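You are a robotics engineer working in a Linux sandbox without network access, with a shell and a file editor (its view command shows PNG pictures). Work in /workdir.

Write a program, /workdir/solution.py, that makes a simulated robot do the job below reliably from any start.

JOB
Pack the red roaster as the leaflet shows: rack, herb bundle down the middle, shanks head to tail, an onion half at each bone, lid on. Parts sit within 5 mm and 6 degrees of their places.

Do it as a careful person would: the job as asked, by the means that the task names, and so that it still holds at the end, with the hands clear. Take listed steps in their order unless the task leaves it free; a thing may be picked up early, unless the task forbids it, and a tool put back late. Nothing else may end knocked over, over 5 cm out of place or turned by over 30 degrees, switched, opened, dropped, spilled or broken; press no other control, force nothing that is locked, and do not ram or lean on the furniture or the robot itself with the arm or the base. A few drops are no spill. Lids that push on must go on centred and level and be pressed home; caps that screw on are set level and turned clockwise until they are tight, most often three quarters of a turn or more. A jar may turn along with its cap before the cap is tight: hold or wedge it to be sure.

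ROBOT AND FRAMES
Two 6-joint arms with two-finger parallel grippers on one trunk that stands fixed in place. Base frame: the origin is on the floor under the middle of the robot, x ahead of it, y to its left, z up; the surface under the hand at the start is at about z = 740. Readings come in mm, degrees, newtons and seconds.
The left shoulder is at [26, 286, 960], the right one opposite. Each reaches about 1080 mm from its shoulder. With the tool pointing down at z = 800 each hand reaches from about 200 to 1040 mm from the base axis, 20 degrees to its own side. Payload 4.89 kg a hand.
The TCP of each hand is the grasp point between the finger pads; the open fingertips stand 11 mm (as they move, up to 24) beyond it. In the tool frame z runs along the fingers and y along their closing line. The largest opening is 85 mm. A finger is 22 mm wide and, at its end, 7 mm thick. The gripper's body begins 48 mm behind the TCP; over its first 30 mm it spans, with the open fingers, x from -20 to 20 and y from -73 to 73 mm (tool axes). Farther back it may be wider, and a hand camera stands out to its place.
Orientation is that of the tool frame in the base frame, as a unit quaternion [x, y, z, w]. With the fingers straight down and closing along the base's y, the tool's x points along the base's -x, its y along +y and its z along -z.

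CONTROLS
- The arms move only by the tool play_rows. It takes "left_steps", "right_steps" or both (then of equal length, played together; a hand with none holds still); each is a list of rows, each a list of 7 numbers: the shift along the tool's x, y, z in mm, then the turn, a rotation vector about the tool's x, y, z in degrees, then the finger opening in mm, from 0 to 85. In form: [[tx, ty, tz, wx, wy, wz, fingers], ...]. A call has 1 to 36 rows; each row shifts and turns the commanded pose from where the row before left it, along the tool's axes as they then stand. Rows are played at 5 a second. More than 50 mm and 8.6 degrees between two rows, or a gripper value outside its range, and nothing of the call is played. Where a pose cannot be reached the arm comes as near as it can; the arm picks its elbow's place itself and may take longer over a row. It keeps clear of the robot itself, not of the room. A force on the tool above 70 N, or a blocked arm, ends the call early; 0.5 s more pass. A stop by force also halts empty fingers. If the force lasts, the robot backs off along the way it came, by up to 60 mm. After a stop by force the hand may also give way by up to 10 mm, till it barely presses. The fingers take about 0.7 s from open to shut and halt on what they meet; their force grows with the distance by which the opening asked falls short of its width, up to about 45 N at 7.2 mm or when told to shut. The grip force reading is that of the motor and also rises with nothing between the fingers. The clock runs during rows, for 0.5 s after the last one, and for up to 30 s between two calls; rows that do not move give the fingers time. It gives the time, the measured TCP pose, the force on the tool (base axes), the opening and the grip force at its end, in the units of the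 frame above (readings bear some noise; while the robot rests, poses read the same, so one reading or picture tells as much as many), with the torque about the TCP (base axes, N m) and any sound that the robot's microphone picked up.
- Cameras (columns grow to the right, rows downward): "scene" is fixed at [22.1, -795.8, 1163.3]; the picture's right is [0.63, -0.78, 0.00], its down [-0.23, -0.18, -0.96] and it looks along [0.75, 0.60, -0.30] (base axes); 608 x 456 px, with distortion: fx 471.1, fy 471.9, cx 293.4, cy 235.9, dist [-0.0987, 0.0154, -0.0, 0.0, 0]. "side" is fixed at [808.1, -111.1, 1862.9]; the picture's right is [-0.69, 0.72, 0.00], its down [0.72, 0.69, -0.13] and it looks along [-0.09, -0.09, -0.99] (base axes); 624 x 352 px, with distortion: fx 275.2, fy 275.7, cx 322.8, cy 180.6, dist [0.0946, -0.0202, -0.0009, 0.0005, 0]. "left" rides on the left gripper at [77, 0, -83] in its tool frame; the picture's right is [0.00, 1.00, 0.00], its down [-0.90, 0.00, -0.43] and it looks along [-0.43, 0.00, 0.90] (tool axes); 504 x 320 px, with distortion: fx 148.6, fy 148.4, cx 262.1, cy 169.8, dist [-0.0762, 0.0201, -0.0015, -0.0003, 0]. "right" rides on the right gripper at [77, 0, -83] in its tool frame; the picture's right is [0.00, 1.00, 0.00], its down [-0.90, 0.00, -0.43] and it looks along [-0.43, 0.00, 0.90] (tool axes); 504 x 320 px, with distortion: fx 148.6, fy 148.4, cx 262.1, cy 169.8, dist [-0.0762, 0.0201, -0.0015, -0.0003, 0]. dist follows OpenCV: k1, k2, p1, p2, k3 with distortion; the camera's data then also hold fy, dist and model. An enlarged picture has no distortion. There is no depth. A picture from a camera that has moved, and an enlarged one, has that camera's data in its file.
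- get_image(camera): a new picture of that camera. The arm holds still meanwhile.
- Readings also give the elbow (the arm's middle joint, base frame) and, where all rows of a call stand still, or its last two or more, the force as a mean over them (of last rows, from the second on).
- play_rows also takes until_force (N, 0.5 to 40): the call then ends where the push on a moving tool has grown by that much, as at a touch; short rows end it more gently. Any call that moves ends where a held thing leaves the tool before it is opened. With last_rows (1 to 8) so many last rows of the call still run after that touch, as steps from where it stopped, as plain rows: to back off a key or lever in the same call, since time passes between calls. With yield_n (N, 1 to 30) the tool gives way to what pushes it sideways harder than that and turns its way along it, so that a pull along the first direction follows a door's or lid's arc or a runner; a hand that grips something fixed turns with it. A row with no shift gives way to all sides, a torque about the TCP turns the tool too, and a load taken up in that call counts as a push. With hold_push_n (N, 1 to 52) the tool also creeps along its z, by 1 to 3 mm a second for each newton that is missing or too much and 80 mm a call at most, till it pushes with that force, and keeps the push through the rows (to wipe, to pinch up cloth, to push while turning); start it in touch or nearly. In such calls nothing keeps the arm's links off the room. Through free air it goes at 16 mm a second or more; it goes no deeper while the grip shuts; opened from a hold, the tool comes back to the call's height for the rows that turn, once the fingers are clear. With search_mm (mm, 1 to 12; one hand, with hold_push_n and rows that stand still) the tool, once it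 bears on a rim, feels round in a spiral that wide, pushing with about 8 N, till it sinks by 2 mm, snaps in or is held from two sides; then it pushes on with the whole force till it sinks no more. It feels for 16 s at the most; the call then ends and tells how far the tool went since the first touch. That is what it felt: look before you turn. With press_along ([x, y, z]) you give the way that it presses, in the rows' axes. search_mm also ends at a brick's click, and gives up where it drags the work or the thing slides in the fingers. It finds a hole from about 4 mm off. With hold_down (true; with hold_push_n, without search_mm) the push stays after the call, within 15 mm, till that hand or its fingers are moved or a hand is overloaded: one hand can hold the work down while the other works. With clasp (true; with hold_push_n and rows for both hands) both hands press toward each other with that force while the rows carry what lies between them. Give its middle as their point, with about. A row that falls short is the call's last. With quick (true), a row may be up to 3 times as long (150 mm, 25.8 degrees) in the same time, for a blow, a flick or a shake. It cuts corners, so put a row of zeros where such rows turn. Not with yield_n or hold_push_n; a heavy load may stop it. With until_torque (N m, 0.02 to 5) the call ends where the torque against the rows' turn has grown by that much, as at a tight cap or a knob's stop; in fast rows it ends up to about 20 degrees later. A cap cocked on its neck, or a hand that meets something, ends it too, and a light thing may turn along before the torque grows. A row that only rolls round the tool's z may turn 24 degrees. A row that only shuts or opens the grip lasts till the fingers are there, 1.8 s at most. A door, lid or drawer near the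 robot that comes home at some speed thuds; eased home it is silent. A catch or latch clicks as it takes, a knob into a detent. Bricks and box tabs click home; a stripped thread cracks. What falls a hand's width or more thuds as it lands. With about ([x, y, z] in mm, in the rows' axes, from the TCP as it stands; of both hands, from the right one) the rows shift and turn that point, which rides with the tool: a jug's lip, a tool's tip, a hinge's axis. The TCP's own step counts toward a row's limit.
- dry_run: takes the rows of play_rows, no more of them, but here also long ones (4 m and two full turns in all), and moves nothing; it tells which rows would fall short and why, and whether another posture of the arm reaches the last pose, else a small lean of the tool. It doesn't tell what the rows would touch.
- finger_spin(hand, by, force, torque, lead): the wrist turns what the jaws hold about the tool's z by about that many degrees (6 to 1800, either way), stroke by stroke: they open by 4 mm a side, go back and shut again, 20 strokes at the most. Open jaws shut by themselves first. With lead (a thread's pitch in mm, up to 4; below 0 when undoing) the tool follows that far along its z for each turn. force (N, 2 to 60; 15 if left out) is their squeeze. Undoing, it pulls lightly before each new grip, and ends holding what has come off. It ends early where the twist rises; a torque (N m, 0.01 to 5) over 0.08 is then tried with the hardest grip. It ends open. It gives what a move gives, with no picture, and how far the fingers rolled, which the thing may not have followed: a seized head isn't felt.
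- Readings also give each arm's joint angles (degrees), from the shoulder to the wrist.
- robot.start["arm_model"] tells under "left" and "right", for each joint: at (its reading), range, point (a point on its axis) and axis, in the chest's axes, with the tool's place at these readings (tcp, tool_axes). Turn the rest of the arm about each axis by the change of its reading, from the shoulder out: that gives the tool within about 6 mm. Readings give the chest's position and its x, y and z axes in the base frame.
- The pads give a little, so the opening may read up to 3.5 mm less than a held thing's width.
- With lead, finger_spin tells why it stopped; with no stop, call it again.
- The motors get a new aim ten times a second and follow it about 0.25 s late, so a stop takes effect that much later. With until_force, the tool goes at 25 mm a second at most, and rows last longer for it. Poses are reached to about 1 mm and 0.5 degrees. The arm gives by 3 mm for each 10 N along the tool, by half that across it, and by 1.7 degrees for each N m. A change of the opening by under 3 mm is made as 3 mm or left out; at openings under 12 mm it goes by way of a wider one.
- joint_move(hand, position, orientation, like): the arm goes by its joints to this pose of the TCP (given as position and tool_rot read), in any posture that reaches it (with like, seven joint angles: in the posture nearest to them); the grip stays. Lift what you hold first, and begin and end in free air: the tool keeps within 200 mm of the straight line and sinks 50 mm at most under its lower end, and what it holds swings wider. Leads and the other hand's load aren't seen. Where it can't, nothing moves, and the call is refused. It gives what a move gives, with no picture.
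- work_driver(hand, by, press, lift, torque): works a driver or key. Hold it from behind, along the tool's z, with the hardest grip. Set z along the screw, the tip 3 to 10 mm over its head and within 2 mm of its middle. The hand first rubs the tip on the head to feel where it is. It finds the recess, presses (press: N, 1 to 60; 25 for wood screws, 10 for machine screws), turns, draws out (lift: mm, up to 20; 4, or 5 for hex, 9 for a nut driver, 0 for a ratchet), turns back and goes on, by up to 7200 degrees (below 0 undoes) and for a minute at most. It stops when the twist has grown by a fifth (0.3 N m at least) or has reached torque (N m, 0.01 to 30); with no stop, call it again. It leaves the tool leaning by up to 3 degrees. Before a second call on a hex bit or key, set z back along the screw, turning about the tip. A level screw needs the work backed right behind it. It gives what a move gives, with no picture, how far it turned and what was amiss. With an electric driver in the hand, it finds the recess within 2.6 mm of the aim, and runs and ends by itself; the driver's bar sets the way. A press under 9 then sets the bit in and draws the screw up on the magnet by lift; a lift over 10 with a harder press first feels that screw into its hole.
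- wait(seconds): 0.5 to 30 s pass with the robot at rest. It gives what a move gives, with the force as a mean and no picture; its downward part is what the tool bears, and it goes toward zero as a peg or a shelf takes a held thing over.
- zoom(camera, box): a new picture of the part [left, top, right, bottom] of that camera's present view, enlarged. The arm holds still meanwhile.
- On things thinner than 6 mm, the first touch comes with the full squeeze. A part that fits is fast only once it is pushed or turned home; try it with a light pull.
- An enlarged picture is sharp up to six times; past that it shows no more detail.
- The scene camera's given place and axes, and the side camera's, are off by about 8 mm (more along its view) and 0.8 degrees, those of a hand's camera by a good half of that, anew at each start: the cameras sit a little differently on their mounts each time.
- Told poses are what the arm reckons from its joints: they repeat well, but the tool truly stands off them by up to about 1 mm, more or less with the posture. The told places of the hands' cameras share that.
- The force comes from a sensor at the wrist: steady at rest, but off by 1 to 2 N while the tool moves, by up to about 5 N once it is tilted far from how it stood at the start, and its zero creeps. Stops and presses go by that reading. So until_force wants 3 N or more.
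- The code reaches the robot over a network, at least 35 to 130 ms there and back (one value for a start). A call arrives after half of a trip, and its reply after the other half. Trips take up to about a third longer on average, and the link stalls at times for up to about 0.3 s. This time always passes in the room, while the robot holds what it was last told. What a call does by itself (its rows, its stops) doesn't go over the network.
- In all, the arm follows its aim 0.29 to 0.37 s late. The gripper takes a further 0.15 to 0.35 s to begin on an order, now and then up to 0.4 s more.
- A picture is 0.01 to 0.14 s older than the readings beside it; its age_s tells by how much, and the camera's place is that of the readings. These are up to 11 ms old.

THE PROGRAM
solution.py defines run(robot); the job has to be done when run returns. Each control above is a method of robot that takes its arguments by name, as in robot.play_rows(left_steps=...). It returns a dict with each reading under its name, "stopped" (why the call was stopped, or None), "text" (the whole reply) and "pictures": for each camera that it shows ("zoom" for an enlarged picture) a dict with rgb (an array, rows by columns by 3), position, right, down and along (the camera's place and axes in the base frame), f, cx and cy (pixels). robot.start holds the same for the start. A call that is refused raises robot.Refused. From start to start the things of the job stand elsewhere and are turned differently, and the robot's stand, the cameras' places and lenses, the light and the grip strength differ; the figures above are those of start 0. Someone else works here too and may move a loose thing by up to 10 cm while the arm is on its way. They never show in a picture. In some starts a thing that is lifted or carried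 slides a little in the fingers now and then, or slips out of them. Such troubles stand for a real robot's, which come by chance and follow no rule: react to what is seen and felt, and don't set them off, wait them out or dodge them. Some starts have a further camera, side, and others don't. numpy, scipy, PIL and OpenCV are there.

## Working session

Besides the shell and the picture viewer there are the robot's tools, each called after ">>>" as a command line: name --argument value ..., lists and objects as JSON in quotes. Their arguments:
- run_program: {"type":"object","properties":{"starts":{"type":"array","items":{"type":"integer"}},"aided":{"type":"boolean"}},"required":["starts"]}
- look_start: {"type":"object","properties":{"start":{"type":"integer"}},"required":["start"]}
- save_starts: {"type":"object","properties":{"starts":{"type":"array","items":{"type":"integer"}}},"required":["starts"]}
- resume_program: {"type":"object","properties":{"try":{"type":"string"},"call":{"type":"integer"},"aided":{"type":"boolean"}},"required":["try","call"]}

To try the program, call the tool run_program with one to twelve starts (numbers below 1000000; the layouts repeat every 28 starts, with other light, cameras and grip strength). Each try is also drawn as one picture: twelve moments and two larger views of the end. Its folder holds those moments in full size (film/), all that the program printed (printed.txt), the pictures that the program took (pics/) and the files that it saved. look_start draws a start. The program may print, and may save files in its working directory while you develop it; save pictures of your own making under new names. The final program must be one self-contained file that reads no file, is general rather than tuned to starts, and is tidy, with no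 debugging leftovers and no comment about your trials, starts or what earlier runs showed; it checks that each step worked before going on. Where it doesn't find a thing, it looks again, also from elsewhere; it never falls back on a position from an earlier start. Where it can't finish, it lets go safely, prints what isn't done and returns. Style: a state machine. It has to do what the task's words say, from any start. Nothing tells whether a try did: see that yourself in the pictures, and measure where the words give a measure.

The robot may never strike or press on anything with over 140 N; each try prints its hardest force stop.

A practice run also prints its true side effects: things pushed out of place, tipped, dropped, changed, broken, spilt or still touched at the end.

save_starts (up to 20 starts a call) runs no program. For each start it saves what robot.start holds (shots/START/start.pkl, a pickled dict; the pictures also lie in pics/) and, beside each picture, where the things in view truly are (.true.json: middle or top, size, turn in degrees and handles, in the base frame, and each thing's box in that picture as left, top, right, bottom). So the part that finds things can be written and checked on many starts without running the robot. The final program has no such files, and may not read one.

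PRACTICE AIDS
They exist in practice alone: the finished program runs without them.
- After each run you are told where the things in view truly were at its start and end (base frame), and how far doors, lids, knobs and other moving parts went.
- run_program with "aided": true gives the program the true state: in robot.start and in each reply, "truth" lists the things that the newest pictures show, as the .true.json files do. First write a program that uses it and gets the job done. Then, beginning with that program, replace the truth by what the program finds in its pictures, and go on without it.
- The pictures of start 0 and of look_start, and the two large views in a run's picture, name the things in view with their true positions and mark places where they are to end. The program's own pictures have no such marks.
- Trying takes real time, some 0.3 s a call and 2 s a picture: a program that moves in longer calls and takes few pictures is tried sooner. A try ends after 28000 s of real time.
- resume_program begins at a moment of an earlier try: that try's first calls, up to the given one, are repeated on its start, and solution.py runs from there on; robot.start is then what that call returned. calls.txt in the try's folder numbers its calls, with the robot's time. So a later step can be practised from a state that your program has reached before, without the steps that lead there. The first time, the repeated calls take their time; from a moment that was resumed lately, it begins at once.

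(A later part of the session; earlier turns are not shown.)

```bash
cd /workdir && cat src/c_shapes.py
```

```text
# ---------------------------------------------------------------------------------------------
# Colours

def redness(image):
    red, blue = hues(image)
    return ramp(red, 0.45, 0.75) * ramp(blue, 0.25, 0.1)


def purpleness(image):
    red, blue = hues(image)
    return ramp(red + blue, 0.25, 0.55) * ramp(blue, 0.0, 0.12)


def disc(radius):
    return cv2.getStructuringElement(cv2.MORPH_ELLIPSE, (2 * int(radius) + 1,) * 2)


def dip(chart, width):
    """How far a map lies under its surroundings, in patches up to this many pixels wide."""
    return cv2.morphologyEx(blurred(chart, 0.5 + width / 40), cv2.MORPH_CLOSE, disc(width / 2),
                            borderType=cv2.BORDER_REPLICATE) - chart


def brownness(image, pace):
    """Patches of brown or green on a paler and greyer ground."""
    blue = hues(blurred(image, 2 / pace))[1]
    contrast = dip(np.log(image.min(2) + 6.0), 90 / pace) + 1.5 * dip(blue, 90 / pace)
    return ramp(contrast, 0.6, 1.0) * ramp(blue, -0.05, -0.2) * (1 - redness(image))


# ---------------------------------------------------------------------------------------------
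# Shapes: how each kind of thing looks, what room it takes and how it can be held

BOARD = 12.0                # top of the prep board over the table
RACK_FOOT = 4.0             # floor of the roaster over the table
DECK = RACK_FOOT + PLATE    # top of the rack's plate, in the roaster
LID_SEAT = 80.0             # foot of the lid, on the roaster

Jaws = namedtuple("Jaws", "tool width")         # tool: its pose in the part's frame
Grip = namedtuple("Grip", "entry hold cost")    # the jaws as they meet the part and as they hold it


def pinch(point, width, depth, lean=0.0, pitch=0.0, yaw=0.0, cost=0.0, skew=0.0):
    """The grip whose fingertips pass a point by this depth.

    With a skew the fingers meet the part at an angle, and swing it square as they close.
    """
    axes = turn_x(lean) @ turn_y(pitch) @ turn_z(yaw) @ DOWN @ shift(0, 0, depth - fingertip(width))
    return Grip(Jaws(shift(*point) @ turn_z(skew) @ axes, width + 0.5 * abs(skew)),
                Jaws(shift(*point) @ axes, width), cost)


def curve_normals(pixels):
    """The outward normals of a closed curve in a picture."""
    along = unit(np.roll(pixels, -1, 0) - np.roll(pixels, 1, 0))
    normals = np.c_[along[:, 1], -along[:, 0]]
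    return normals * np.sign(((pixels - pixels.mean(0)) * normals).sum())


def beyond(*overshoots):
    """The signed distance from a solid, given how far points lie past each of its faces."""
    overshoots = np.array(overshoots)
    return np.linalg.norm(np.maximum(overshoots, 0), axis=0) + np.minimum(overshoots.max(0), 0)


def box_distance(points, middle, half):
    return beyond(*(np.abs(points - middle) - half).T)


def oval_distance(points, half_x, half_y, power=3.1):
    """The signed distance from an upright superellipse, to first order."""
    x, y = np.abs(points[:, 0]) / half_x + 1e-6, np.abs(points[:, 1]) / half_y + 1e-6
    size = (x ** power + y ** power) ** (1 / power)
    slope = np.hypot((x / size) ** (power - 1) / half_x, (y / size) ** (power - 1) / half_y)
    return (size - 1) / slope


class Shape:
    """A kind of thing.

    Each kind has a name, a size (its radius), points on its surface, a plan (its outline from
    above) and a slack (how well edges fit it). It also tells its outline in a picture, maps of
    how much a picture looks like it, the distance of points from it, and its grips.
    """

    rest = 0.0              # height of the frame over what the part rests on
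    sight = 0.0             # height, in the frame, of the plane in which the part is looked for
    band = (4, 12)          # the strip round its plan that should look different from it
    period = 180            # the turn about z after which it is the same again
    supports = (0.0,)       # heights over the table that it may rest on
    level_tilt = 2.5        # how much a level part may seem to lean
    leeway = LOOSE
    least_share = 0.5       # of its outline, that has to fit the pictures
    firm = True             # whether it may be gripped with full force
    touch = 10.0            # N that show it has been set down

    @staticmethod
    def pallors(red, green, blue):
        """Measures of which one at least rises across the outline, from the part to its ground."""
        return [np.minimum(green, blue)]

    def turns(self):
        """The turns that leave the part as it was."""
        return [turn_z(yaw) for yaw in range(0, 360, self.period)]

    def hide(self, view, pose):
        """The view with this part marked as out of sight."""
        return view

    def fit(self, views, guess, leeway, spans=(10, 7, 4, 3, 2.5)):
        return fit_outline(self, views, guess, leeway, spans)

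    def measure(self, views, guess):
        """The pose near a guess that fits the pictures best, and the share that fits."""
        return self.fit(views, guess, self.leeway)

    def merit(self, views, pose, share):
        """How far a fit is to be believed."""
        return share

    def best(self, views, fits):
        return max(fits, key=lambda fit: self.merit(views, *fit))

    def candidates(self, view, middle, half):
        """Level poses near a point, at its height, that suit the picture; the best come first."""
        pace, extent = 2.0, np.abs(self.plan).max() + self.band[1]
        frame = shift(middle[0], middle[1], middle[2] + self.sight)
        image, in_sight, points = rectify(view, frame, (half + extent,) * 2, pace)
        inside, around = (np.where(in_sight, chart, blind).astype(np.float32)
                          for chart, blind in zip(self.maps(image, pace), (0.2, 0.4)))
        size = int(extent / pace) + 1
        yaws = np.arange(0, self.period, 4 if extent > 100 else 10)
        scores = []
        for yaw in yaws:
            stamp = np.zeros((2 * size + 1,) * 2, np.uint8)
            corners = (self.plan @ turn_z(yaw)[:2, :2].T / pace + size) * 8
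            cv2.fillPoly(stamp, [np.round(corners).astype(np.int32)], 1, shift=3)
            away = cv2.distanceTransform(1 - stamp, cv2.DIST_L2, 3) * pace
            band = (away > self.band[0]) & (away <= self.band[1])
            scores.append(cv2.filter2D(inside, -1, stamp / stamp.sum())
                          - cv2.filter2D(around, -1, band / band.sum()))
        best, turn = np.max(scores, 0), np.argmax(scores, 0)
        best[(np.abs(points - frame[:3, 3])[..., :2] > half).any(-1)] = -1
        found = []
        while best.max() > 0.3 and len(found) < 4:
            peak = np.unravel_index(np.argmax(best), best.shape)
            found.append(level(*points[peak][:2], middle[2], yaws[turn[peak]]))
            local = apply(inverse(found[-1]), points)[..., :2]
            best[(np.abs(local) < np.abs(self.plan).max(0) + 8).all(-1)] = -1
        return found

    def guesses(self, views, middle, half):
        """Poses near a point at which the candidates of two pictures meet."""
        lift = np.array([0, 0, self.sight])
        for support in self.supports if np.ptp(self.supports) > 20 else [np.mean(self.supports)]:
            place = middle[0], middle[1], TABLE + support + self.rest
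            for pair in itertools.product(*(self.candidates(view, place, half) for view in views)):
                point, miss = crossing(views, [pose[:3, 3] + lift for pose in pair])
                if miss < 10 and -20 < point[2] - self.sight - place[2] < 90:
                    yield placed(pair[0], point - lift)

    def locate(self, views, middle, half):
        """Every (pose, share) near a point in which two pictures show the part, best first."""
        fits = [self.measure(views, guess) for guess in self.guesses(views, middle, half)]
        return sorted((fit for fit in fits if fit[1] > self.least_share
                       and fit[0][2, 3] > TABLE + self.rest - 8), key=lambda fit: -fit[1])

    def seems_level(self, pose):
        return tilt_of(pose) < self.level_tilt

    def flattened(self, views, pose, share, supports):
        """The exact pose if the pictures show the part level on one of these supports, or None."""
        support = min(supports, key=lambda height: abs(TABLE + height + self.rest - pose[2, 3]))
        guess = level(pose[0, 3], pose[1, 3], TABLE + support + self.rest, yaw_of(pose))
        off = abs(guess[2, 3] - pose[2, 3])
        if off > 9 or tilt_of(pose) > max(14 * (not self.firm), self.level_tilt):
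            return None
        flat, flat_share = self.fit(views, guess, FLAT, (7, 4, 3, 2.5))
        return flat if off < 4.5 and self.seems_level(pose) or flat_share > share - 0.05 else None


class Roaster(Shape):
    """Known by the inner edge of its red rim. The frame lies in its foot, x along its length."""

    name, size, slack, sight, band = "roaster", 145.0, 1.0, 87.3, (0, 7)
    leeway = FLAT
    points = oval(120.4, 85.6, 3.09, 160) + [0, 0, sight]
    plan = points[:, :2]

    def outline(self, view, pose):
        return self.points, -curve_normals(view.project(apply(pose, self.points)))

    def maps(self, image, pace):
        line = np.maximum(redness(image), ramp(dip(-hues(image)[0], 12 / pace), 0.06, 0.16))
        return 1 - redness(image), 1 - cv2.dilate(line, disc(3 / pace))

    def measure(self, views, guess):
        return self.fit(views, placed(guess, (guess[0, 3], guess[1, 3], TABLE)), FLAT)

    def distance(self, points):
        """Points have to keep to the side of the wall that the lowest of them is on."""
        flare = 0.1 * np.clip(points[:, 2], 0, 88)
        outside = oval_distance(points, 111.6 + flare, 76.8 + flare) - 2.3
        wall = outside * np.sign(outside[np.argmin(points[:, 2])]) - 2.3
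        return np.minimum(beyond(wall, points[:, 2] - 88),
                          box_distance(np.abs(points), (133, 0, 76), (12, 36, 7)))


class Lid(Shape):
    """Known by the bead round its edge. The frame lies in its foot, x along its length."""

    name, size, slack, sight, band = "lid", 130.0, 1.5, 9.3, (3, 14)
    supports, touch = (0.0, LID_SEAT), 12.0
    points = oval(121.4, 86.4, 3.15, 160) + [0, 0, sight]
    plan = oval(126.3, 91.3, 3.15, 60)[:, :2]

    @staticmethod
    def pallors(red, green, blue):
        return [150 * (green + 4) / (red + 4)]

    def outline(self, view, pose):
        pixels = view.project(apply(pose, self.points))
        normals = curve_normals(pixels)
        return self.points - 4.9 * sight_planes(view, pixels, normals)[0] @ pose[:3, :3], normals

    def maps(self, image, pace):
        return (redness(image),) * 2

    def knob(self, view, middle, half):
        """A point on the line of sight to the darkest grey patch that has red round it."""
        pace = 2.0
        image, in_sight, points = rectify(view, shift(*middle[:2], TABLE + 90), (half, half), pace)
        dark = dip(np.log(image[..., 0] + 6), 70 / pace)
        grey = ramp(np.abs(hues(image)).sum(0), 0.7, 0.3)
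        score = blurred(dark * grey * in_sight, 10 / pace) * blurred(redness(image), 25 / pace)
        return points.reshape(-1, 3)[np.argmax(score)]

    def guesses(self, views, middle, half):
        """Level poses, and poses that lean every way under the knob."""
        yield from super().guesses(views, middle, half)
        point, miss = crossing(views, [self.knob(view, middle, half + 60) for view in views])
        if miss < 10 and TABLE + 58 < point[2] < TABLE + 170:
            for lean in np.r_[oval(20, 20, 2, 4), oval(42, 42, 2, 4)]:
                yield twist(np.r_[point, lean]) @ shift(0, 0, -52)

    def distance(self, points):
        return np.minimum(beyond(oval_distance(points, 126.3, 91.3), points[:, 2] - 34),
                          box_distance(points, (0, 0, 40), (19, 19, 20)))

    def grips(self, pose):
        return [pinch((0, 0, 52), 37.5, 18, yaw=yaw, cost=0.3 * (yaw != 0)) for yaw in (0, 90)]


class Rack(Shape):
    """Known by its holes. The frame lies in the top of its plate, x along its length."""

    name, size, rest, supports, touch = "rack", 115.0, PLATE, (0.0, RACK_FOOT), 9.0
    points = oval(109.5, 74.5, 3.1, 60)

    def guesses(self, views, middle, half):
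        """The first pose that any picture gives: flat on the table, higher up, or leaning."""
        planes = [shift(0, 0, PLATE), shift(0, 0, 80)] + [
            level(0, 0, 55, yaw) @ turn_x(40) for yaw in (0, 180, 90, 270)]
        for plane, view in itertools.product(planes, views):
            found = find_holes(view, shift(*middle[:2], TABLE) @ plane, (half + self.size,) * 2)
            if found:
                return [found[0]]
        return []

    def fit(self, views, guess, leeway, spans=None):
        holes, sightings = hole_points(HOLES), []
        for view in views:
            spots = hole_spots(view, guess, (self.size, 80))
            if len(spots):
                miss, index = cKDTree(spots).query(apply(guess, holes))
                sightings.append((view, holes[miss < 7], view.project(spots[index[miss < 7]])))
        if sum(len(points) for _, points, _ in sightings) < 8:
            return guess, 0.0
        pose, good = fit_holes(sightings, guess, leeway)
        in_sight = sum(view.sees(view.project(apply(pose, holes))).sum() for view in views)
        return pose, good.sum() / max(in_sight, 15)

    def distance(self, points):
        """From the two upright handles."""
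        return box_distance(np.abs(points), (79, 0, 26), (13, 2, 27))

    def grips(self, pose):
        """By the edges of a handle, which keeps the rack from sagging; else by its faces."""
        return ([pinch((-79, 0, 32), 26.0, 0, yaw=yaw) for yaw in (-90, 90)]
                + [pinch((-79, 0, 16), 4.0, 0, yaw=yaw, cost=4) for yaw in (0, 180)])


class Food(Shape):
    """A solid of rings round an axis, with the frame in its middle.

    A ring is its place on the axis, its radius, and the radius's waves: cos, sin and cos 2.
    """

    supports, level_tilt, firm, touch = (0.0, BOARD), 5.0, False, 3.5
    bite = 6.5              # how far under its width the fingers are sent
    squeeze = 12.0          # N that hold it well and do it no harm
    axis, rings = np.eye(4), ()

    def __init__(self):
        rings = np.array([ring + (0,) * (5 - len(ring)) for ring in self.rings], float)
        run = np.r_[0, np.cumsum(np.hypot(*np.diff(rings[:, :2], axis=0).T))]
        self.profile = np.stack([np.interp(np.linspace(0, run[-1], int(run[-1] / 2)), run, column)
                                 for column in rings.T], 1)
        self.angles = np.arange(0.0, 360.0, 5.0)
        cos, sin = np.cos(np.radians(self.angles)), np.sin(np.radians(self.angles))
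        radii = self.profile[:, 1:] @ [np.ones_like(cos), cos, sin, cos * cos - sin * sin]
        along = self.profile[:, :1] + np.zeros_like(radii)
        self.skin = apply(self.axis, np.stack([along, radii * cos, radii * sin], -1))
        self.skin[..., 2] = np.maximum(self.skin[..., 2], -self.rest)
        self.points = self.skin.reshape(-1, 3)
        self.plan = cv2.convexHull(self.points[:, :2].astype(np.float32))[:, 0]
        self.size = float(np.linalg.norm(self.points, axis=1).max())

    def ring(self, along):
        """The radius at places on the axis, and the two offsets of the ring's middle."""
        return [np.interp(along, self.profile[:, 0], column) for column in self.profile.T[1:4]]

    def silhouette(self, view, pose):
        """The part's mask in a picture, and the pixels of its points."""
        pixels = view.project(apply(pose, self.skin))
        mask = np.zeros(view.free.shape, np.uint8)
        for ring in range(0, len(pixels) - 1, 2):
            fill_hull(mask, pixels[ring:ring + 3].reshape(-1, 2), 1)
        return mask, pixels.reshape(-1, 2)

    def hide(self, view, pose):
        view = copy.copy(view)
        view.free = view.free * (1 - self.silhouette(view, pose)[0])
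        return view

    def outline(self, view, pose):
        mask, pixels = self.silhouette(view, pose)
        contours = cv2.findContours(mask, cv2.RETR_EXTERNAL, cv2.CHAIN_APPROX_NONE)[0]
        if not contours or len(max(contours, key=len)) < 30:
            return np.zeros((0, 3)), np.zeros((0, 2))
        curve = gaussian_filter1d(max(contours, key=len)[:, 0] * 1.0, 3, axis=0, mode="wrap")
        normals = curve_normals(curve)
        in_frame = ((curve > 3) & (curve < view.size - 4)).all(1)
        keep = np.nonzero(in_frame)[0][::1 + len(curve) // 200]
        nearest = cKDTree(pixels).query(curve[keep] + 12 * normals[keep])[1]
        return self.points[nearest], normals[keep]

    def distance(self, points):
        along, y, z = apply(self.axis.T, points).T
        radius, middle_y, middle_z = self.ring(along)
        return beyond(np.hypot(y - middle_y, z - middle_z) - radius - 1.0,
                      np.abs(along) - self.profile[-1, 0])

    def rested(self, views, pose):
        """The pose, moved along the line of sight until the part is down on a board or the rack."""
        sight = unit(sum(unit(view.eye - pose[:3, 3]) for view in views))
        return shift(*sight * -self.afloat(pose) / sight[2]) @ pose

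    def afloat(self, pose):
        """How far the part would hang over the highest thing that it is likely to rest on."""
        return max(0.0, apply(pose, self.points)[:, 2].min() - TABLE - DECK)

    def merit(self, views, pose, share):
        return share * (1 - 0.3 * ramp(self.afloat(pose), 2, 12))

    def layings(self, pose):
        """Orientations in which to lay the part down, each with a cost for not being upright."""
        return [(np.eye(4), 0.0)]


class Shank(Food):
    """x runs to the bone; upright, the herb crust lies between +y and +z."""

    name, slack, period, rest, least_share, squeeze = "shank", 2.0, 360, 26.0, 0.42, 19.0
    leeway = (40, 40, 40, 0.02, 20, 40)
    rings = (
        (-62.5, 4.2, -0.5, -2.0), (-59, 12.3, 0.3, -2.8), (-55, 17.0, 0.4, -3.4, -0.5),
        (-50, 20.3, 0.5, -3.0, -0.9), (-44, 23.4, 0.5, -2.8, -1.1), (-37, 24.8, 0.1, -2.9, -1.6),
        (-30, 25.4, -0.1, -3.5, -1.3), (-22, 26.1, 0.5, -3.7, -0.3), (-14, 24.7, 0.5, -2.7, -0.3),
        (-6, 22.7, 1.1, -1.6, -0.8), (2, 20.0, 0.7, -1.9, -1.2), (10, 17.7, 0.2, -2.3, -1.0),
        (18, 15.4, -0.9, -2.9), (26, 13.0, 0.3, -3.3), (34, 10.9, 2.1, -3.5), (41, 9.5, 0.8, -2.7),
        (46, 7.7, 0.9, -2.5), (50, 5.3, 0.5, -3.6), (54, 5.2, 0.4, -4.0), (58, 6.6, 0.4, -4.2),
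        (62.5, 6.7, 0.5, -4.0),
    )

    @staticmethod
    def pallors(red, green, blue):
        return [np.minimum(green, blue), 150 * (blue + 4) / (np.maximum(red, green) + 4)]

    def maps(self, image, pace):
        return (brownness(image, pace),) * 2

    def crust_turn(self, views, pose):
        """The turn about x that lays the model's crust on the one seen."""
        skin = self.skin[(self.profile[:, 0] > -50) & (self.profile[:, 0] < 28)]
        points, outward = apply(pose, skin), unit(skin * [0, 1, 1]) @ pose[:3, :3].T
        votes = np.zeros(len(self.angles))
        for view in views:
            pixels = view.project(points)
            facing = ramp((outward * unit(view.eye - points)).sum(-1), 0.2, 0.6) * view.sees(pixels)
            red, blue = np.subtract(hues(sample(view.colour, pixels)), view.cast()[:, None, None])
            votes += (facing * ramp(blue, 0.0, -0.25) * np.clip((0.14 - red) / 0.1, -1, 1)).sum(0)
        turns = np.arange(-180.0, 180.0)
        crust = ramp(np.abs(wrap(self.angles - 45 - turns[:, None])), 58, 42)
        return turn_x(turns[np.argmax(crust @ votes)])

    def measure(self, views, guess):
        pose = self.fit(views, guess, self.leeway)[0]
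        guesses = [pose, self.rested(views, pose)] if self.afloat(pose) > 3 else [pose]
        rolled = [pose @ self.crust_turn(views, pose) for pose in guesses]
        fits = [self.fit(views, pose, self.leeway, (6, 4, 2.5)) for pose in rolled]
        return self.best(views, fits)

    def seems_level(self, pose):
        return abs(pitch_of(pose)) < 3.5

    def layings(self, pose):
        """A shank on its side is rolled back in steps that the wrist can lean through."""
        roll = roll_of(pose)
        step = roll if abs(roll) < 58 else np.sign(roll) * min(56, abs(roll) / 2 + 12)
        return [(turn_x(roll - part * step), 8 * (1 - part))
                for part in ((1, 0.5, 0) if abs(roll) > 15 else (1,))]

    def grips(self, pose):
        """By the thick end, or by the taper where the fingers need room: that is less sure."""
        thick = itertools.product((-24, -14), (0, -12, 12, -25, 25), (8, 4, 0))
        taper = itertools.product((4, 7, 10, 13, 16), (0, -5, 5, -10, 10, -16, 16), (4, 0))
        found = []
        for (along, pitch, depth), lean, yaw in itertools.product(
                (*thick, *taper), np.linspace(-37.5, 37.5, 13), (0, 180)):
            lean = lean - roll_of(pose)
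            middle = np.r_[along, self.ring(along)[1:]]
            axes = turn_x(lean) @ turn_y(pitch)
            local = (self.points - middle) @ axes[:3, :3]
            across = local[(np.abs(local[:, 0]) < 11) & (local[:, 2] > -depth), 1]
            middle += axes[:3, 1] * (across.max() + across.min()) / 2
            width = np.ptp(across) + np.interp(along, (0, 13), (1.0, 3.0))
            cost = 0.1 * max(0, along + 10) + {8: 0.0, 4: 0.4, 0: 3.0}[depth]
            found.append(pinch(middle, width, depth, lean, pitch, yaw, cost))
        return found


class Onion(Food):
    """z runs from the flat base up to the cut face."""

    name, slack, period, rest, axis = "onion half", 1.2, 5, 14.0, turn_y(-90)
    leeway, least_share = (40, 40, 40, 15, 15, 0.02), 0.45
    rings = ((-14, 20.7), (-9, 22.0), (-4, 22.2), (0, 21.4), (4, 20.3), (9, 18.2), (14, 14.5))
    face = oval(14.4, 14.4, 2, 48) + [0, 0, 14]

    @staticmethod
    def pallors(red, green, blue):
        return [np.minimum(green, blue), 300 * (green + 4) / (red + blue + 8)]

    def outline(self, view, pose):
        """The outline of the skin, and the edge of the cut face where skin shows beyond it."""
        points, normals = super().outline(view, pose)
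        eye = unit(apply(inverse(pose), view.eye))
        skin = (points[:, 2] < 12) | (eye[2] < 0.1)
        shows = (unit(self.face + [0, 0, 4]) @ eye > 0.25) & (eye[2] > 0.4)
        inward = -curve_normals(view.project(apply(pose, self.face)))
        return np.r_[points[skin], self.face[shows]], np.r_[normals[skin], inward[shows]]

    def maps(self, image, pace):
        purple = purpleness(image)
        pink = ramp(np.add(*hues(image)), 0.06, 0.16) * cv2.dilate(purple, disc(25 / pace))
        return pink * (1 - redness(image)), purple

    def likeness(self, views, pose):
        """How well the pictures show pale flesh on the cut face, and dark skin elsewhere."""
        matches = [np.zeros(1)]
        for view in views:
            skin = self.silhouette(view, pose)[0]
            shown = skin * view.free > 0
            if apply(inverse(pose), view.eye)[2] > self.rest:
                fill_hull(skin, view.project(apply(pose, self.face)), 0)
            if shown.any():
                light = np.log(view.colour[shown][:, 1] + 6)
                flesh = ramp(light - np.percentile(light, 20), 0.6, 1.0)
                matches.append(np.abs(flesh - skin[shown]))
        return np.concatenate(matches).mean()

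    def merit(self, views, pose, share):
        return super().merit(views, pose, share) * self.likeness(views, pose) ** 4

    def measure(self, views, guess):
        """Where the guess does not fit well, the onion half may have toppled."""
        fits = [self.fit(views, guess, self.leeway)]
        if self.merit(views, *fits[0]) < 0.4:
            leeway = (40, 40, 40, 40, 40, 0.02)
            for tilt, yaw in [(0, 0), (180, 0), *itertools.product((60, 120), range(0, 360, 60))]:
                pose = level(*guess[:3, 3], yaw) @ turn_y(tilt)
                fits.append(self.fit(views, pose, leeway))
                fits.append(self.fit(views, self.rested(views, pose), leeway, (7, 5, 4, 3, 2.5)))
        return self.best(views, fits)

    def layings(self, pose):
        """Let go at under 60 degrees it falls onto its base; from upside down it takes two goes."""
        tilt = tilt_of(pose)
        if tilt < 30:
            return super().layings(pose)
        costs = {0: 0.0, 20: 0.5, 35: 1.5, 48: 3.5} if tilt < 135 else {112: 0.0, 122: 1.0}
        return [(turn_y(sign * rest), cost) for rest, cost in costs.items() for sign in (1, -1)] + [
            (placed(pose, (0, 0, 0)), 15.0)]

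    def grips(self, pose):
        """The higher the fingertips, the more room they leave and the less sure is their hold."""
        if tilt_of(pose) >= 30:
            return [pinch((0, 0, -5), 45.5, depth, 0, pitch, 0, 0.4 * (8 - depth))
                    for depth, pitch in itertools.product((8, 3), range(-180, 180, 8))]
        heights = (5, 45.5, 0.0), (10, 45.0, 0.3), (12, 44.3, 1.2), (15, 42.5, 4.5)
        return [pinch((along, 0, -6), width, 8 - height, lean, pitch, yaw, cost + 0.05 * along)
                for (height, width, cost), (pitch, along), lean, yaw in itertools.product(
                    heights, ((0, 0), (-5, 0), (-10, 4), (-24, 0)), (0, -4, 4), (0, 180))]


class Herb(Food):
    """x runs along the bundle."""

    name, slack, rest, band, bite, squeeze = "herb bundle", 1.5, 9.0, (4, 18), 5.0, 8.0
    leeway = (40, 40, 40, 0.02, 20, 40)
    rings = ((-45, 4.0), (-41, 6.8), (-36, 8.8), (36, 8.8), (41, 6.8), (45, 4.0))

    def maps(self, image, pace):
        brown = brownness(image, pace)
        green = brown * ramp(np.add(*hues(image)), -0.2, -0.4)
        return brown * cv2.dilate(green, disc(4 / pace)), brown

    def grips(self, pose):
        """Square across it; or, at the end of the arm's reach, slanting at its near end."""
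        square = [pinch((along, 0, 0), 19.5, depth, lean, pitch,
                        cost=0.06 * abs(along) + 0.5 * (5 - depth) + (lean / 14) ** 2)
                  for along, lean, pitch, depth in itertools.product(
                      (0, -12, 12, -24, 24), range(-21, 22, 7), range(-40, 41, 10), (5, 2.5, 0))]
        far = [pinch((-22, 0, 0), 19.5, depth, 0, pitch, cost=4 + 0.04 * abs(skew), skew=skew)
               for (pitch, depth), skew in itertools.product(
                   ((-30, 1), (-40, 0), (-50, -1)), (-15, 15, -30, 30, -45, 45))]
        return square + far


ROASTER, LID, RACK, SHANK, ONION, HERB = Roaster(), Lid(), Rack(), Shank(), Onion(), Herb()
```

```bash
cd /workdir && cat dev/log.py dev/drop.py dev/t44.py dev/state.py dev/show.py; tail -40 runs/035_start218/log.txt | cut -c1-220
```

```text
# ---- development logging
import pickle, time as _time, os as _os
from PIL import Image as _Image
np.set_printoptions(linewidth=200,suppress=True,precision=1)
_LOG=open('log.txt','w')
def log(*a): print(*a,file=_LOG,flush=True)
_print=print
def print(*a,**k):
    if 'file' not in k: _print(*a,file=_LOG,flush=True)
    if not str(a[0]).startswith('Setback'): _print(*a,**k)
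_K={'red roaster':ROASTER,'red roaster lid':LID,'seared lamb shank':SHANK,'red onion half':ONION,'herb bundle':HERB,'roasting rack':RACK}
_S=dict(truth=[],n=0,clock=0,pics=[],calls=0,state='')
def _tpose(t):
    c=list(t['centre']);n=t['name']
    if 'roaster' in n: c[2]=t['foot_top_z'][0]
    if 'rack' in n: c[2]=t['foot_top_z'][0]+PLATE
    return level(*c,t['yaw']+(0 if 'shank' in n else 90))
def _d(p): return '(%.1f,%.1f,%.1f y%.1f p%.1f r%.1f)'%(*p[:3,3],yaw_of(p),pitch_of(p),roll_of(p))
def _vs(shape,p):
    T=[t for t in _S['truth'] if _K.get(t['name']) is shape]
    if not T: return ''
    t=min(T,key=lambda t:gap(_tpose(t),p));q=_tpose(t)
    return ' ERR(%.1f,%.1f,%.1f y%.1f t%d)'%(*(p-q)[:3,3],wrap(yaw_of(p)-yaw_of(q),shape.period) if shape is not ONION else 0,t['tilt'])
class _Robot:
    def __init__(s,r): s.r=r;s.start=r.start;s.Refused=r.Refused
    def zoom(s,**k):
        r=s.r.zoom(**k);_S['truth']=r.get('truth',_S['truth']);_S['last']=r['pictures']['zoom'];_S['calls']+=1;return r
    def play_rows(s,**k):
        r=s.r.play_rows(**k);_S['truth']=r.get('truth',_S['truth']);_S['clock']=r['clock'];_S['calls']+=1
        a='left' if 'left_steps' in k else 'right';rows=np.array(k[a+'_steps'])
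        if 'until_force' in k or 'hold_push_n' in k or r['stopped'] or not rows[:,:6].any():
            log('    #%d'%_S['calls'],a[0],len(rows),'rows ask %.1f'%rows[-1,6],'->',r[a+'_position'],'F',r[a+'_ft_force'],'w',r[a+'_width'],'f',r[a+'_finger_force'],(r['stopped'] or '')[:90])
        if r['stopped'] and 'left the tool' in r['stopped'] and _S.get('lift'): log('    SLIP after %.1fs moved'%(r['clock']-_S['lift'][0]),np.subtract(r[a+'_position'],_S['lift'][1]),_S['state'])
        snd=[l for l in r['text'].split('\n') if 'sound' in l or 'heard' in l]
        if snd: log('    SOUND',snd)
        return r
    def __getattr__(s,n): return getattr(s.r,n)
_pic=Arm.picture
def _picture(s,points):
    v=_pic(s,points);v.index=len(_S['pics'])
    _S['pics'].append(dict(label=_S['state'],arm=s.name,camera=s.camera,opening=s.opening,picture=_S['last'],truth=_S['truth'],mount=s.mount,things=[(t.shape.name,t.pose,t.is_level) for t in _S['job'].things]))
    return v
Arm.picture=_picture
def _wrap_state(name):
    f=getattr(Job,name)
    def g(s,*a):
        _S['state']=name;log('%s t=%.0f call %d pic %d'%(name.upper(),_S['clock'],_S['calls'],len(_S['pics'])),s.thing.shape.name if s.thing else '',s.arm.name)
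        if name=='carry': _S['lift']=(_S['clock'],s.arm.pose[:3,3])
        r=f(s,*a)
        if name=='calibrate':
            for arm in s.calibrated: log('   mount',arm.name,np.round(untwist(arm.mount),2).tolist())
        if name=='take_stock':
            for t in s.things: log('   stock',t.shape.name,_d(t.pose))
        if name=='inspect':
            log('   roaster',_d(s.roaster.pose),_vs(ROASTER,s.roaster.pose),'filled',list(s.filled))
            T=[t for t in _S['truth'] if t['name']=='red roaster']
            for t in s.contents():
                o='   in: %s %s'%(t.shape.name,_d(inverse(s.roaster.pose)@t.pose))
                U=[u for u in _S['truth'] if _K.get(u['name']) is t.shape]
                if T and U: u=min(U,key=lambda u:gap(_tpose(u),t.pose));o+=' TRUE %s t%d'%(_d(inverse(_tpose(T[0]))@_tpose(u)),u['tilt'])
                log(o)
        if name=='make_plan' and s.plan:
            p=s.plan;h=p.grip.hold.tool@DOWN;oth=s.others(s.thing)
            log('   plan hold',_d(h),'w%.1f'%p.grip.hold.width,'goal',_d(p.goal),'margins',p.pick_margin,p.put_margin,'room %.1f/%.1f'%tuple(hand_room(q@p.grip.hold.tool,p.grip.hold.width+4,0,oth)[0] for q in(p.start,p.goal)))
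        if name in('set_down',): log('   let go at',_d(s.thing.pose),_vs(s.thing.shape,s.thing.pose))
        return r
    g.__name__=name;setattr(Job,name,g)
for _n in 'find_rack calibrate take_stock search inspect choose nudge measure make_plan grasp carry set_down put_back recover finish'.split(): _wrap_state(_n)
_refit=Job.refit
def _refit2(s,thing,views):
    ok=_refit(s,thing,views);log('   refit',thing.shape.name,ok,'level' if thing.is_level else 'NOTLEVEL',_d(thing.pose),_vs(thing.shape,thing.pose),'share',_S.get('shares'));return ok
Job.refit=_refit2
_fl=Shape.flattened
def _fl2(s,views,pose,share,supports):
    _S['quiet']=True;r=_fl(s,views,pose,share,supports)
    _S['shares']='%.2f free %s'%(share,_d(pose))+('' if r is None else ' flat %.2f'%s.fit(views,r,FLAT,(2.5,))[1]);_S['quiet']=False;return r
Shape.flattened=_fl2
def _wrap_fit(c):
    f=c.fit
    def g(s,views,guess,*a,**k):
        r=f(s,views,guess,*a,**k)
        if len(views)==1 and _S['state'] in('grasp','carry'): log('   fit1',s.name,'pic',views[0].index,'share %.2f'%r[1],'delta',untwist(inverse(guess)@r[0]),_vs(s,r[0]),'guess',_vs(s,guess))
        return r
    c.fit=g
_wrap_fit(Shape);_wrap_fit(Rack)
_cal=calibrate
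def calibrate(sightings):
    r=_cal(sightings);log('   calib',len(sightings),'miss %.2f'%r[2],_d(r[1]),_vs(RACK,r[1]));return r
_scan=Job.scan
def _scan2(s,point,half,*a):
    n=len(s.things);t0=_time.time();_scan(s,point,half,*a);log('   scan',np.round(point),half,s.arm.name,'%.0fs'%(_time.time()-t0),[t.shape.name+_vs(t.shape,t.pose) for t in s.things[n:]])
Job.scan=_scan2
_fd=Job.feel_down
def _fd2(s,tool):
    h=_fd(s,tool);log('   rests %.1f over; off'%h,untwist(inverse(tool)@s.arm.pose),_vs(s.thing.shape,s.arm.pose@s.in_hand));return h
Job.feel_down=_fd2
def run(robot):
    j=_S['job']=Job(_Robot(robot));t0=_time.time()
    try: j.run()
    finally:
        log('END t=%.0f real %.0f setbacks %d transfers %d pics %d'%(_S['clock'],_time.time()-t0,j.setbacks,j.transfers,len(_S['pics'])))
        pickle.dump(_S['pics'],open('data.pkl','wb'))
_rec=Job.recover
def _rec2(s):
    if s.mishaps>11: raise GiveUp('dev: stuck')
    return _rec(s)
_rec2.__name__='recover';Job.recover=_rec2
MOST_TRANSFERS=60
_draw=Job.push
def _draw2(s,tool,way): log('   draw',_d(tool@DOWN),way);_draw(s,tool,way)
Job.push=_draw2

# ---- saboteur: lets go of what is carried to the roaster
_DROP=dict(left=None,count={},rng=None)
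_P={'rack':0.5,'herb bundle':0.5,'shank':0.75,'onion half':0.6,'lid':0.5}
_MAX={'rack':1,'herb bundle':1,'shank':2,'onion half':2,'lid':1}
_play=_Robot.play_rows
def _play2(s,**k):
    j=_S['job'];a='left' if 'left_steps' in k else 'right';rows=k[a+'_steps']
    if _S['state'] in('carry','set_down') and j.in_hand is not None and _DROP['left'] is not None and np.any(np.array(rows)[:,:6]):
        pose=j.arm.pose
        for i,r in enumerate(rows):
            pose=pose@twist(r[:6]);p=pose@j.in_hand
            if gap(p,j.plan.goal)<_DROP['left'][0] and pose[2,3]<_DROP['left'][1]:
                _DROP['left']=None;w=min(85,j.arm.opening+14)
                log('    SLIP forced at',(p-j.plan.goal)[:3,3])
                _play(s,**{a+'_steps':rows[:i+1]});_play(s,**{a+'_steps':[[0]*6+[w]]*4});r=dict(_play(s,**{a+'_steps':[[0]*6+[rows[0][6]]]*3}))
                r['stopped']='the held thing left the tool';return r
    return _play(s,**k)
_Robot.play_rows=_play2
_carry=Job.carry
def _carry2(s):
    if _DROP['rng'] is None: _DROP['rng']=np.random.default_rng(int(abs(s.right.mount[0,3])*1000))
    g=_DROP['rng'];n=s.thing.shape.name;_DROP['left']=None
    skip=n=='shank' and len(s.filled)==2 and g.random()<0.6
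    if s.in_roaster(s.plan.goal) and not s.in_roaster(s.plan.start) and not skip and g.random()<_P[n] and _DROP['count'].get(n,0)<_MAX[n]:
        _DROP['count'][n]=_DROP['count'].get(n,0)+1
        _DROP['left']=(g.uniform(20,110),2000) if g.random()<0.5 else (10,g.uniform(850,915) if n!='lid' else 2000)
    return _carry(s)
Job.carry=_carry2
exec(open('/workdir/dev/state.py').read())
for run,i in (('030_start140',59),('030_start140',112),('030_start151',96),('030_start10',165),('030_start88',101)):
    j,D=job_at(run,i);R=inverse(j.roaster.pose)
    print(run,i)
    for th in j.contents():
        if th.shape.firm: continue
        oth=j.others(th)
        print('  ',th.shape.name,d(R@th.pose),'top %.1f'%(apply(th.pose,th.shape.points)[:,2].max()-TABLE))
        for mis in (1,3,5):
            t0=time.time()
            p=plan_nudge(j.right,th,oth,j.roaster.pose,mis)
            print('      ',mis,'%.1fs'%(time.time()-t0),p and (d(R@p[0]@shift(0,0,fingertip(0))@DOWN),'tilt %.0f'%tilt_of(p[0]@DOWN),R[:3,:3]@p[1],'room %.1f'%hand_room(p[0],4,0,oth)[0]))
# rebuild a job from a saved picture's list of things
exec(open('/workdir/dev/off.py').read())
exec(compile(open('/workdir/src/e_job.py').read(),'e_job','exec'))
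NAMES={s.name:s for s in COUNTS}
class Rb: pass
def job_at(run,i):
    D=pickle.load(open('/workdir/runs/%s/data.pkl'%run,'rb'));rb=Rb();rb.start=pickle.load(open('/workdir/shots/0/start.pkl','rb'))
    j=Job(rb)
    for n,p,l in D[i]['things']:
        t=Thing(NAMES[n],p);t.is_level=l;j.things.append(t)
    j.homes[RACK]=[p for d in D if d["label"]=="take_stock" for n,p,l in d["things"] if n=="rack"][0];j.row=j.homes[RACK][:2,3]
    near=max(j.roaster.pose[0,3]-70,j.row[0]-105)
    j.spots=[((near+dx,j.row[1],TABLE),dx/60) for dx in (0,70,140)]
    return j,D
def d(p): return '(%.1f,%.1f,%.1f y%.1f p%.1f r%.1f)'%(*p[:3,3],yaw_of(p),pitch_of(p),roll_of(p))
def vw(D,i): return mkview(D[i],D[i]['mount'])
import sys,pickle,numpy as np,cv2
from PIL import Image
ims=[]
for a in sys.argv[1:]:
    d,idx=a.split(':');D=pickle.load(open('/workdir/runs/%s/data.pkl'%d,'rb'))
    for i in idx.split(','):
        im=np.array(D[int(i)]['picture']['rgb']).copy();im=cv2.resize(im,(630,400),interpolation=cv2.INTER_AREA)
        cv2.putText(im,'%s %s %s'%(d[4:],i,D[int(i)]['label']),(5,18),0,0.55,(255,255,0),2);ims.append(im)
c=2 if len(ims)<=4 else 3
while len(ims)%c: ims.append(ims[0]*0)
Image.fromarray(np.vstack([np.hstack(ims[i:i+c]) for i in range(0,len(ims),c)])).save('/workdir/pics/m.png')
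   roaster (851.0,-262.3,740.0 y1.6 p0.0 r0.0)  ERR(-1.0,-0.3,-0.0 y-0.4 t0) filled ['rack']
   in: rack (-0.8,0.4,13.2 y179.7 p0.0 r0.0) TRUE (-1.0,0.0,13.2 y179.0 p-0.0 r0.0) t0
   in: herb bundle (-17.9,68.7,22.2 y2.2 p-0.0 r-0.0) TRUE (-17.6,68.7,21.0 y2.0 p-0.0 r0.0) t120
CHOOSE t=605 call 232 pic 64 herb bundle right
MEASURE t=605 call 232 pic 64 herb bundle right
MAKE_PLAN t=605 call 232 pic 64 herb bundle right
NUDGE t=605 call 232 pic 64 herb bundle right
   draw (831.3,-206.3,792.0 y-90.0 p30.0 r0.0) [ 25.5 -25.5   0. ]
    #234 r 28 rows ask 0.0 -> [831.6, -205.6, 802.1] F [-1.3, -0.4, 0.5] w 0.0 f 35.0 
    #235 r 18 rows ask 0.0 -> [831.6, -205.9, 793.0] F [-1.2, -0.7, 1.7] w 0.0 f 35.8 stopped in row 16 (right hand): the force on the tool changed by as much as was asked; the
    #236 r 24 rows ask 0.0 -> [857.6, -229.7, 792.1] F [-1.2, -0.5, 0.3] w 0.0 f 35.4 
Setback: no grip on the herb bundle
RECOVER t=638 call 238 pic 64 herb bundle right
TAKE_STOCK t=638 call 238 pic 64 herb bundle right
   stock rack (850.2,-261.9,753.2 y-178.8 p-0.0 r-0.0)
   stock shank (743.5,64.1,778.3 y0.3 p-0.4 r2.0)
   stock shank (689.4,149.6,778.1 y-179.9 p-0.8 r3.0)
   stock onion half (791.3,151.8,766.5 y-0.0 p-2.1 r0.2)
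   stock onion half (865.3,64.5,765.6 y0.0 p-2.4 r-0.9)
   stock roaster (851.0,-262.3,740.0 y1.6 p0.0 r0.0)
   stock lid (852.7,-503.2,738.9 y0.9 p0.6 r1.1)
   stock herb bundle (831.3,-194.1,762.2 y3.7 p0.0 r0.0)
INSPECT t=638 call 238 pic 64 herb bundle right
   refit herb bundle True level (831.2,-193.7,762.2 y3.7 p0.0 r-0.0)  ERR(-0.8,0.3,1.2 y-0.3 t120) share 0.60 free (831.2,-194.6,768.9 y4.6 p10.4 r0.1) flat 0.67
   roaster (851.0,-262.2,740.0 y1.5 p0.0 r0.0)  ERR(-1.0,-0.2,-0.0 y-0.5 t0) filled ['rack']
   in: rack (-0.8,0.4,13.2 y179.7 p0.0 r0.0) TRUE (-1.0,0.0,13.2 y179.0 p-0.0 r0.0) t0
   in: herb bundle (-18.0,69.0,22.2 y2.2 p-0.0 r-0.0) TRUE (-17.6,68.7,21.0 y2.0 p-0.0 r0.0) t120
CHOOSE t=644 call 242 pic 66 herb bundle right
MEASURE t=644 call 242 pic 66 herb bundle right
MAKE_PLAN t=644 call 242 pic 66 herb bundle right
NUDGE t=644 call 242 pic 66 herb bundle right
   draw (831.2,-205.8,792.0 y-90.0 p30.0 r0.0) [ -0. -36.   0.]
    #244 r 28 rows ask 0.0 -> [832.0, -206.7, 802.6] F [-0.9, -0.4, 1.2] w 0.0 f 35.4 
    #245 r 19 rows ask 0.0 -> [831.8, -206.0, 792.7] F [-0.7, -0.7, 1.9] w 0.0 f 35.2 stopped in row 19 (right hand): the force on the tool changed by as much as was asked; the
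    #246 r 24 rows ask 0.0 -> [831.6, -241.1, 791.2] F [-0.5, 0.3, 0.9] w 0.0 f 35.3 
Setback: no grip on the herb bundle
Cannot go on: dev: stuck
FINISH t=677 call 248 pic 66 herb bundle right
Not in place: herb bundle, left shank, right shank, far onion half, near onion half, lid
END t=680 real 950 setbacks 50 transfers 16 pics 66
```

```bash
cd /workdir && python3 dev/show.py 035_start218:64,65 035_start222:54,55 035_start201:132,133; grep -E "draw|in: herb" runs/035_start222/log.txt | cut -c1-150 | tail -22;  grep -E "draw|in: onion" runs/035_start201/log.txt | cut -c1-150 | tail -26
```

```text
   in: herb bundle (-30.0,60.8,22.2 y5.7 p-0.0 r0.0) TRUE (-29.9,61.5,22.0 y-175.0 p-0.0 r0.0) t120
   draw (798.2,-172.7,794.4 y-90.0 p15.0 r0.0) [ 25.5 -25.5   0. ]
   in: herb bundle (-30.0,60.8,22.2 y5.7 p-0.0 r0.0) TRUE (-29.9,61.5,22.0 y-175.0 p-0.0 r0.0) t120
   draw (800.5,-172.4,794.4 y-67.5 p15.0 r0.0) [ 13.8 -33.3   0. ]
   in: herb bundle (-29.9,60.8,22.2 y5.8 p-0.0 r0.0) TRUE (-29.9,61.5,22.0 y-175.0 p-0.0 r0.0) t120
   draw (800.8,-172.4,794.4 y-67.5 p15.0 r0.0) [ 13.8 -33.3   0. ]
   in: herb bundle (-29.9,60.6,22.2 y6.1 p-0.0 r0.0) TRUE (-29.9,60.5,22.0 y-175.0 p-0.0 r0.0) t120
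   draw (798.8,-173.2,794.4 y-90.0 p15.0 r0.0) [ 25.5 -25.5   0. ]
   in: herb bundle (-30.0,60.6,22.2 y5.8 p-0.0 r0.0) TRUE (-29.9,60.5,22.0 y-175.0 p-0.0 r0.0) t120
   draw (798.1,-175.2,793.6 y41.0 p-14.5 r15.5) [ -0. -36.   0.]
   in: herb bundle (-30.0,60.6,22.2 y6.1 p-0.0 r0.0) TRUE (-29.9,61.5,22.0 y-175.0 p-0.0 r0.0) t120
   draw (801.1,-172.7,794.4 y-67.5 p15.0 r0.0) [ 13.8 -33.3   0. ]
   in: herb bundle (-29.9,60.5,22.2 y6.1 p-0.0 r0.0) TRUE (-29.9,60.5,22.0 y-175.0 p-0.0 r0.0) t120
   draw (802.2,-174.7,793.6 y-18.5 p14.5 r15.5) [ 13.8 -33.3   0. ]
   in: herb bundle (-29.7,61.1,22.2 y5.7 p-0.0 r0.0) TRUE (-29.9,61.5,22.0 y-175.0 p-0.0 r0.0) t120
   draw (794.9,-174.2,793.6 y18.5 p-14.5 r15.5) [-13.8 -33.3   0. ]
   in: herb bundle (-29.7,61.9,22.2 y5.6 p-0.0 r0.0) TRUE (-29.9,61.5,22.0 y-175.0 p-0.0 r0.0) t120
   draw (794.6,-173.5,793.6 y18.5 p-14.5 r15.5) [-13.8 -33.3   0. ]
   in: herb bundle (-30.1,62.0,22.2 y5.8 p-0.0 r0.0) TRUE (-29.9,62.5,22.0 y-175.0 p-0.0 r0.0) t120
   draw (798.3,-171.5,794.4 y-90.0 p15.0 r0.0) [ 25.5 -25.5   0. ]
   in: herb bundle (-30.2,62.0,22.2 y5.8 p-0.0 r0.0) TRUE (-29.9,62.5,22.0 y-175.0 p-0.0 r0.0) t120
   draw (798.3,-171.5,794.4 y90.0 p-15.0 r0.0) [ -0. -36.   0.]
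   in: onion half (-98.4,18.8,44.4 y93.5 p83.7 r-131.5) TRUE (-95.0,18.0,35.0 y65.0 p-0.0 r0.0) t94
   in: onion half (-98.2,18.4,46.0 y97.5 p84.0 r-127.0) TRUE (-95.0,18.0,35.0 y65.0 p-0.0 r0.0) t94
   in: onion half (-96.4,17.3,53.1 y-47.5 p78.3 r90.5) TRUE (-95.0,18.0,35.0 y65.0 p-0.0 r0.0) t94
   draw (697.1,-115.0,839.5 y22.5 p-0.0 r0.0) [33.3 13.8  0. ]
   in: onion half (-95.3,16.6,31.1 y-2.0 p62.3 r130.5) TRUE (-95.0,18.0,35.0 y65.0 p-0.0 r0.0) t94
   draw (697.6,-115.7,819.2 y-67.5 p-0.0 r0.0) [33.3 13.8  0. ]
   in: onion half (-95.9,16.6,31.1 y77.7 p80.8 r-148.2) TRUE (-95.0,18.0,35.0 y65.0 p-0.0 r0.0) t94
   draw (695.8,-109.4,818.2 y22.5 p-0.0 r0.0) [33.3 13.8  0. ]
   in: onion half (-94.3,17.0,36.2 y74.3 p79.7 r-157.0) TRUE (-95.0,18.0,35.0 y65.0 p-0.0 r0.0) t94
   draw (697.1,-109.4,822.6 y22.5 p-0.0 r-15.0) [33.3 13.8  0. ]
   in: onion half (-94.8,17.4,31.3 y72.8 p79.1 r-153.7) TRUE (-95.0,18.0,35.0 y65.0 p-0.0 r0.0) t94
   draw (696.4,-108.4,818.6 y22.5 p-0.0 r0.0) [33.3 13.8  0. ]
   in: onion half (-94.9,17.4,33.1 y80.9 p81.3 r-144.1) TRUE (-95.0,18.0,35.0 y72.0 p-0.0 r0.0) t95
   draw (695.2,-108.9,820.1 y22.5 p-0.0 r0.0) [33.3 13.8  0. ]
   in: onion half (-96.1,16.9,31.8 y63.2 p72.5 r-166.7) TRUE (-95.0,18.0,35.0 y72.0 p-0.0 r0.0) t95
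   draw (695.1,-109.0,819.9 y22.5 p-0.0 r0.0) [33.3 13.8  0. ]
   in: onion half (-94.4,16.7,34.4 y67.7 p76.9 r-163.2) TRUE (-94.0,18.0,35.0 y64.0 p-0.0 r0.0) t94
   draw (697.0,-109.0,821.9 y22.5 p-0.0 r0.0) [33.3 13.8  0. ]
   in: onion half (-95.8,16.6,32.5 y82.9 p82.4 r-143.1) TRUE (-95.0,18.0,35.0 y75.0 p-0.0 r0.0) t95
   draw (701.1,-107.3,818.5 y-67.5 p-0.0 r-15.0) [33.3 13.8  0. ]
   in: onion half (-95.3,17.0,31.6 y-22.9 p73.9 r113.2) TRUE (-95.0,18.0,35.0 y75.0 p-0.0 r0.0) t95
   draw (698.0,-115.4,818.6 y-67.5 p-0.0 r0.0) [33.3 13.8  0. ]
   in: onion half (-96.1,17.1,29.7 y142.0 p-45.5 r-100.3) TRUE (-94.0,18.0,35.0 y65.0 p-0.0 r0.0) t94
   draw (694.6,-109.0,816.8 y22.5 p-0.0 r0.0) [33.3 13.8  0. ]
   in: onion half (-96.8,16.7,30.7 y74.2 p78.2 r-149.5) TRUE (-95.0,18.0,35.0 y76.0 p-0.0 r0.0) t96
   draw (694.8,-108.8,818.0 y-22.5 p-0.0 r0.0) [33.3 13.8  0. ]
```

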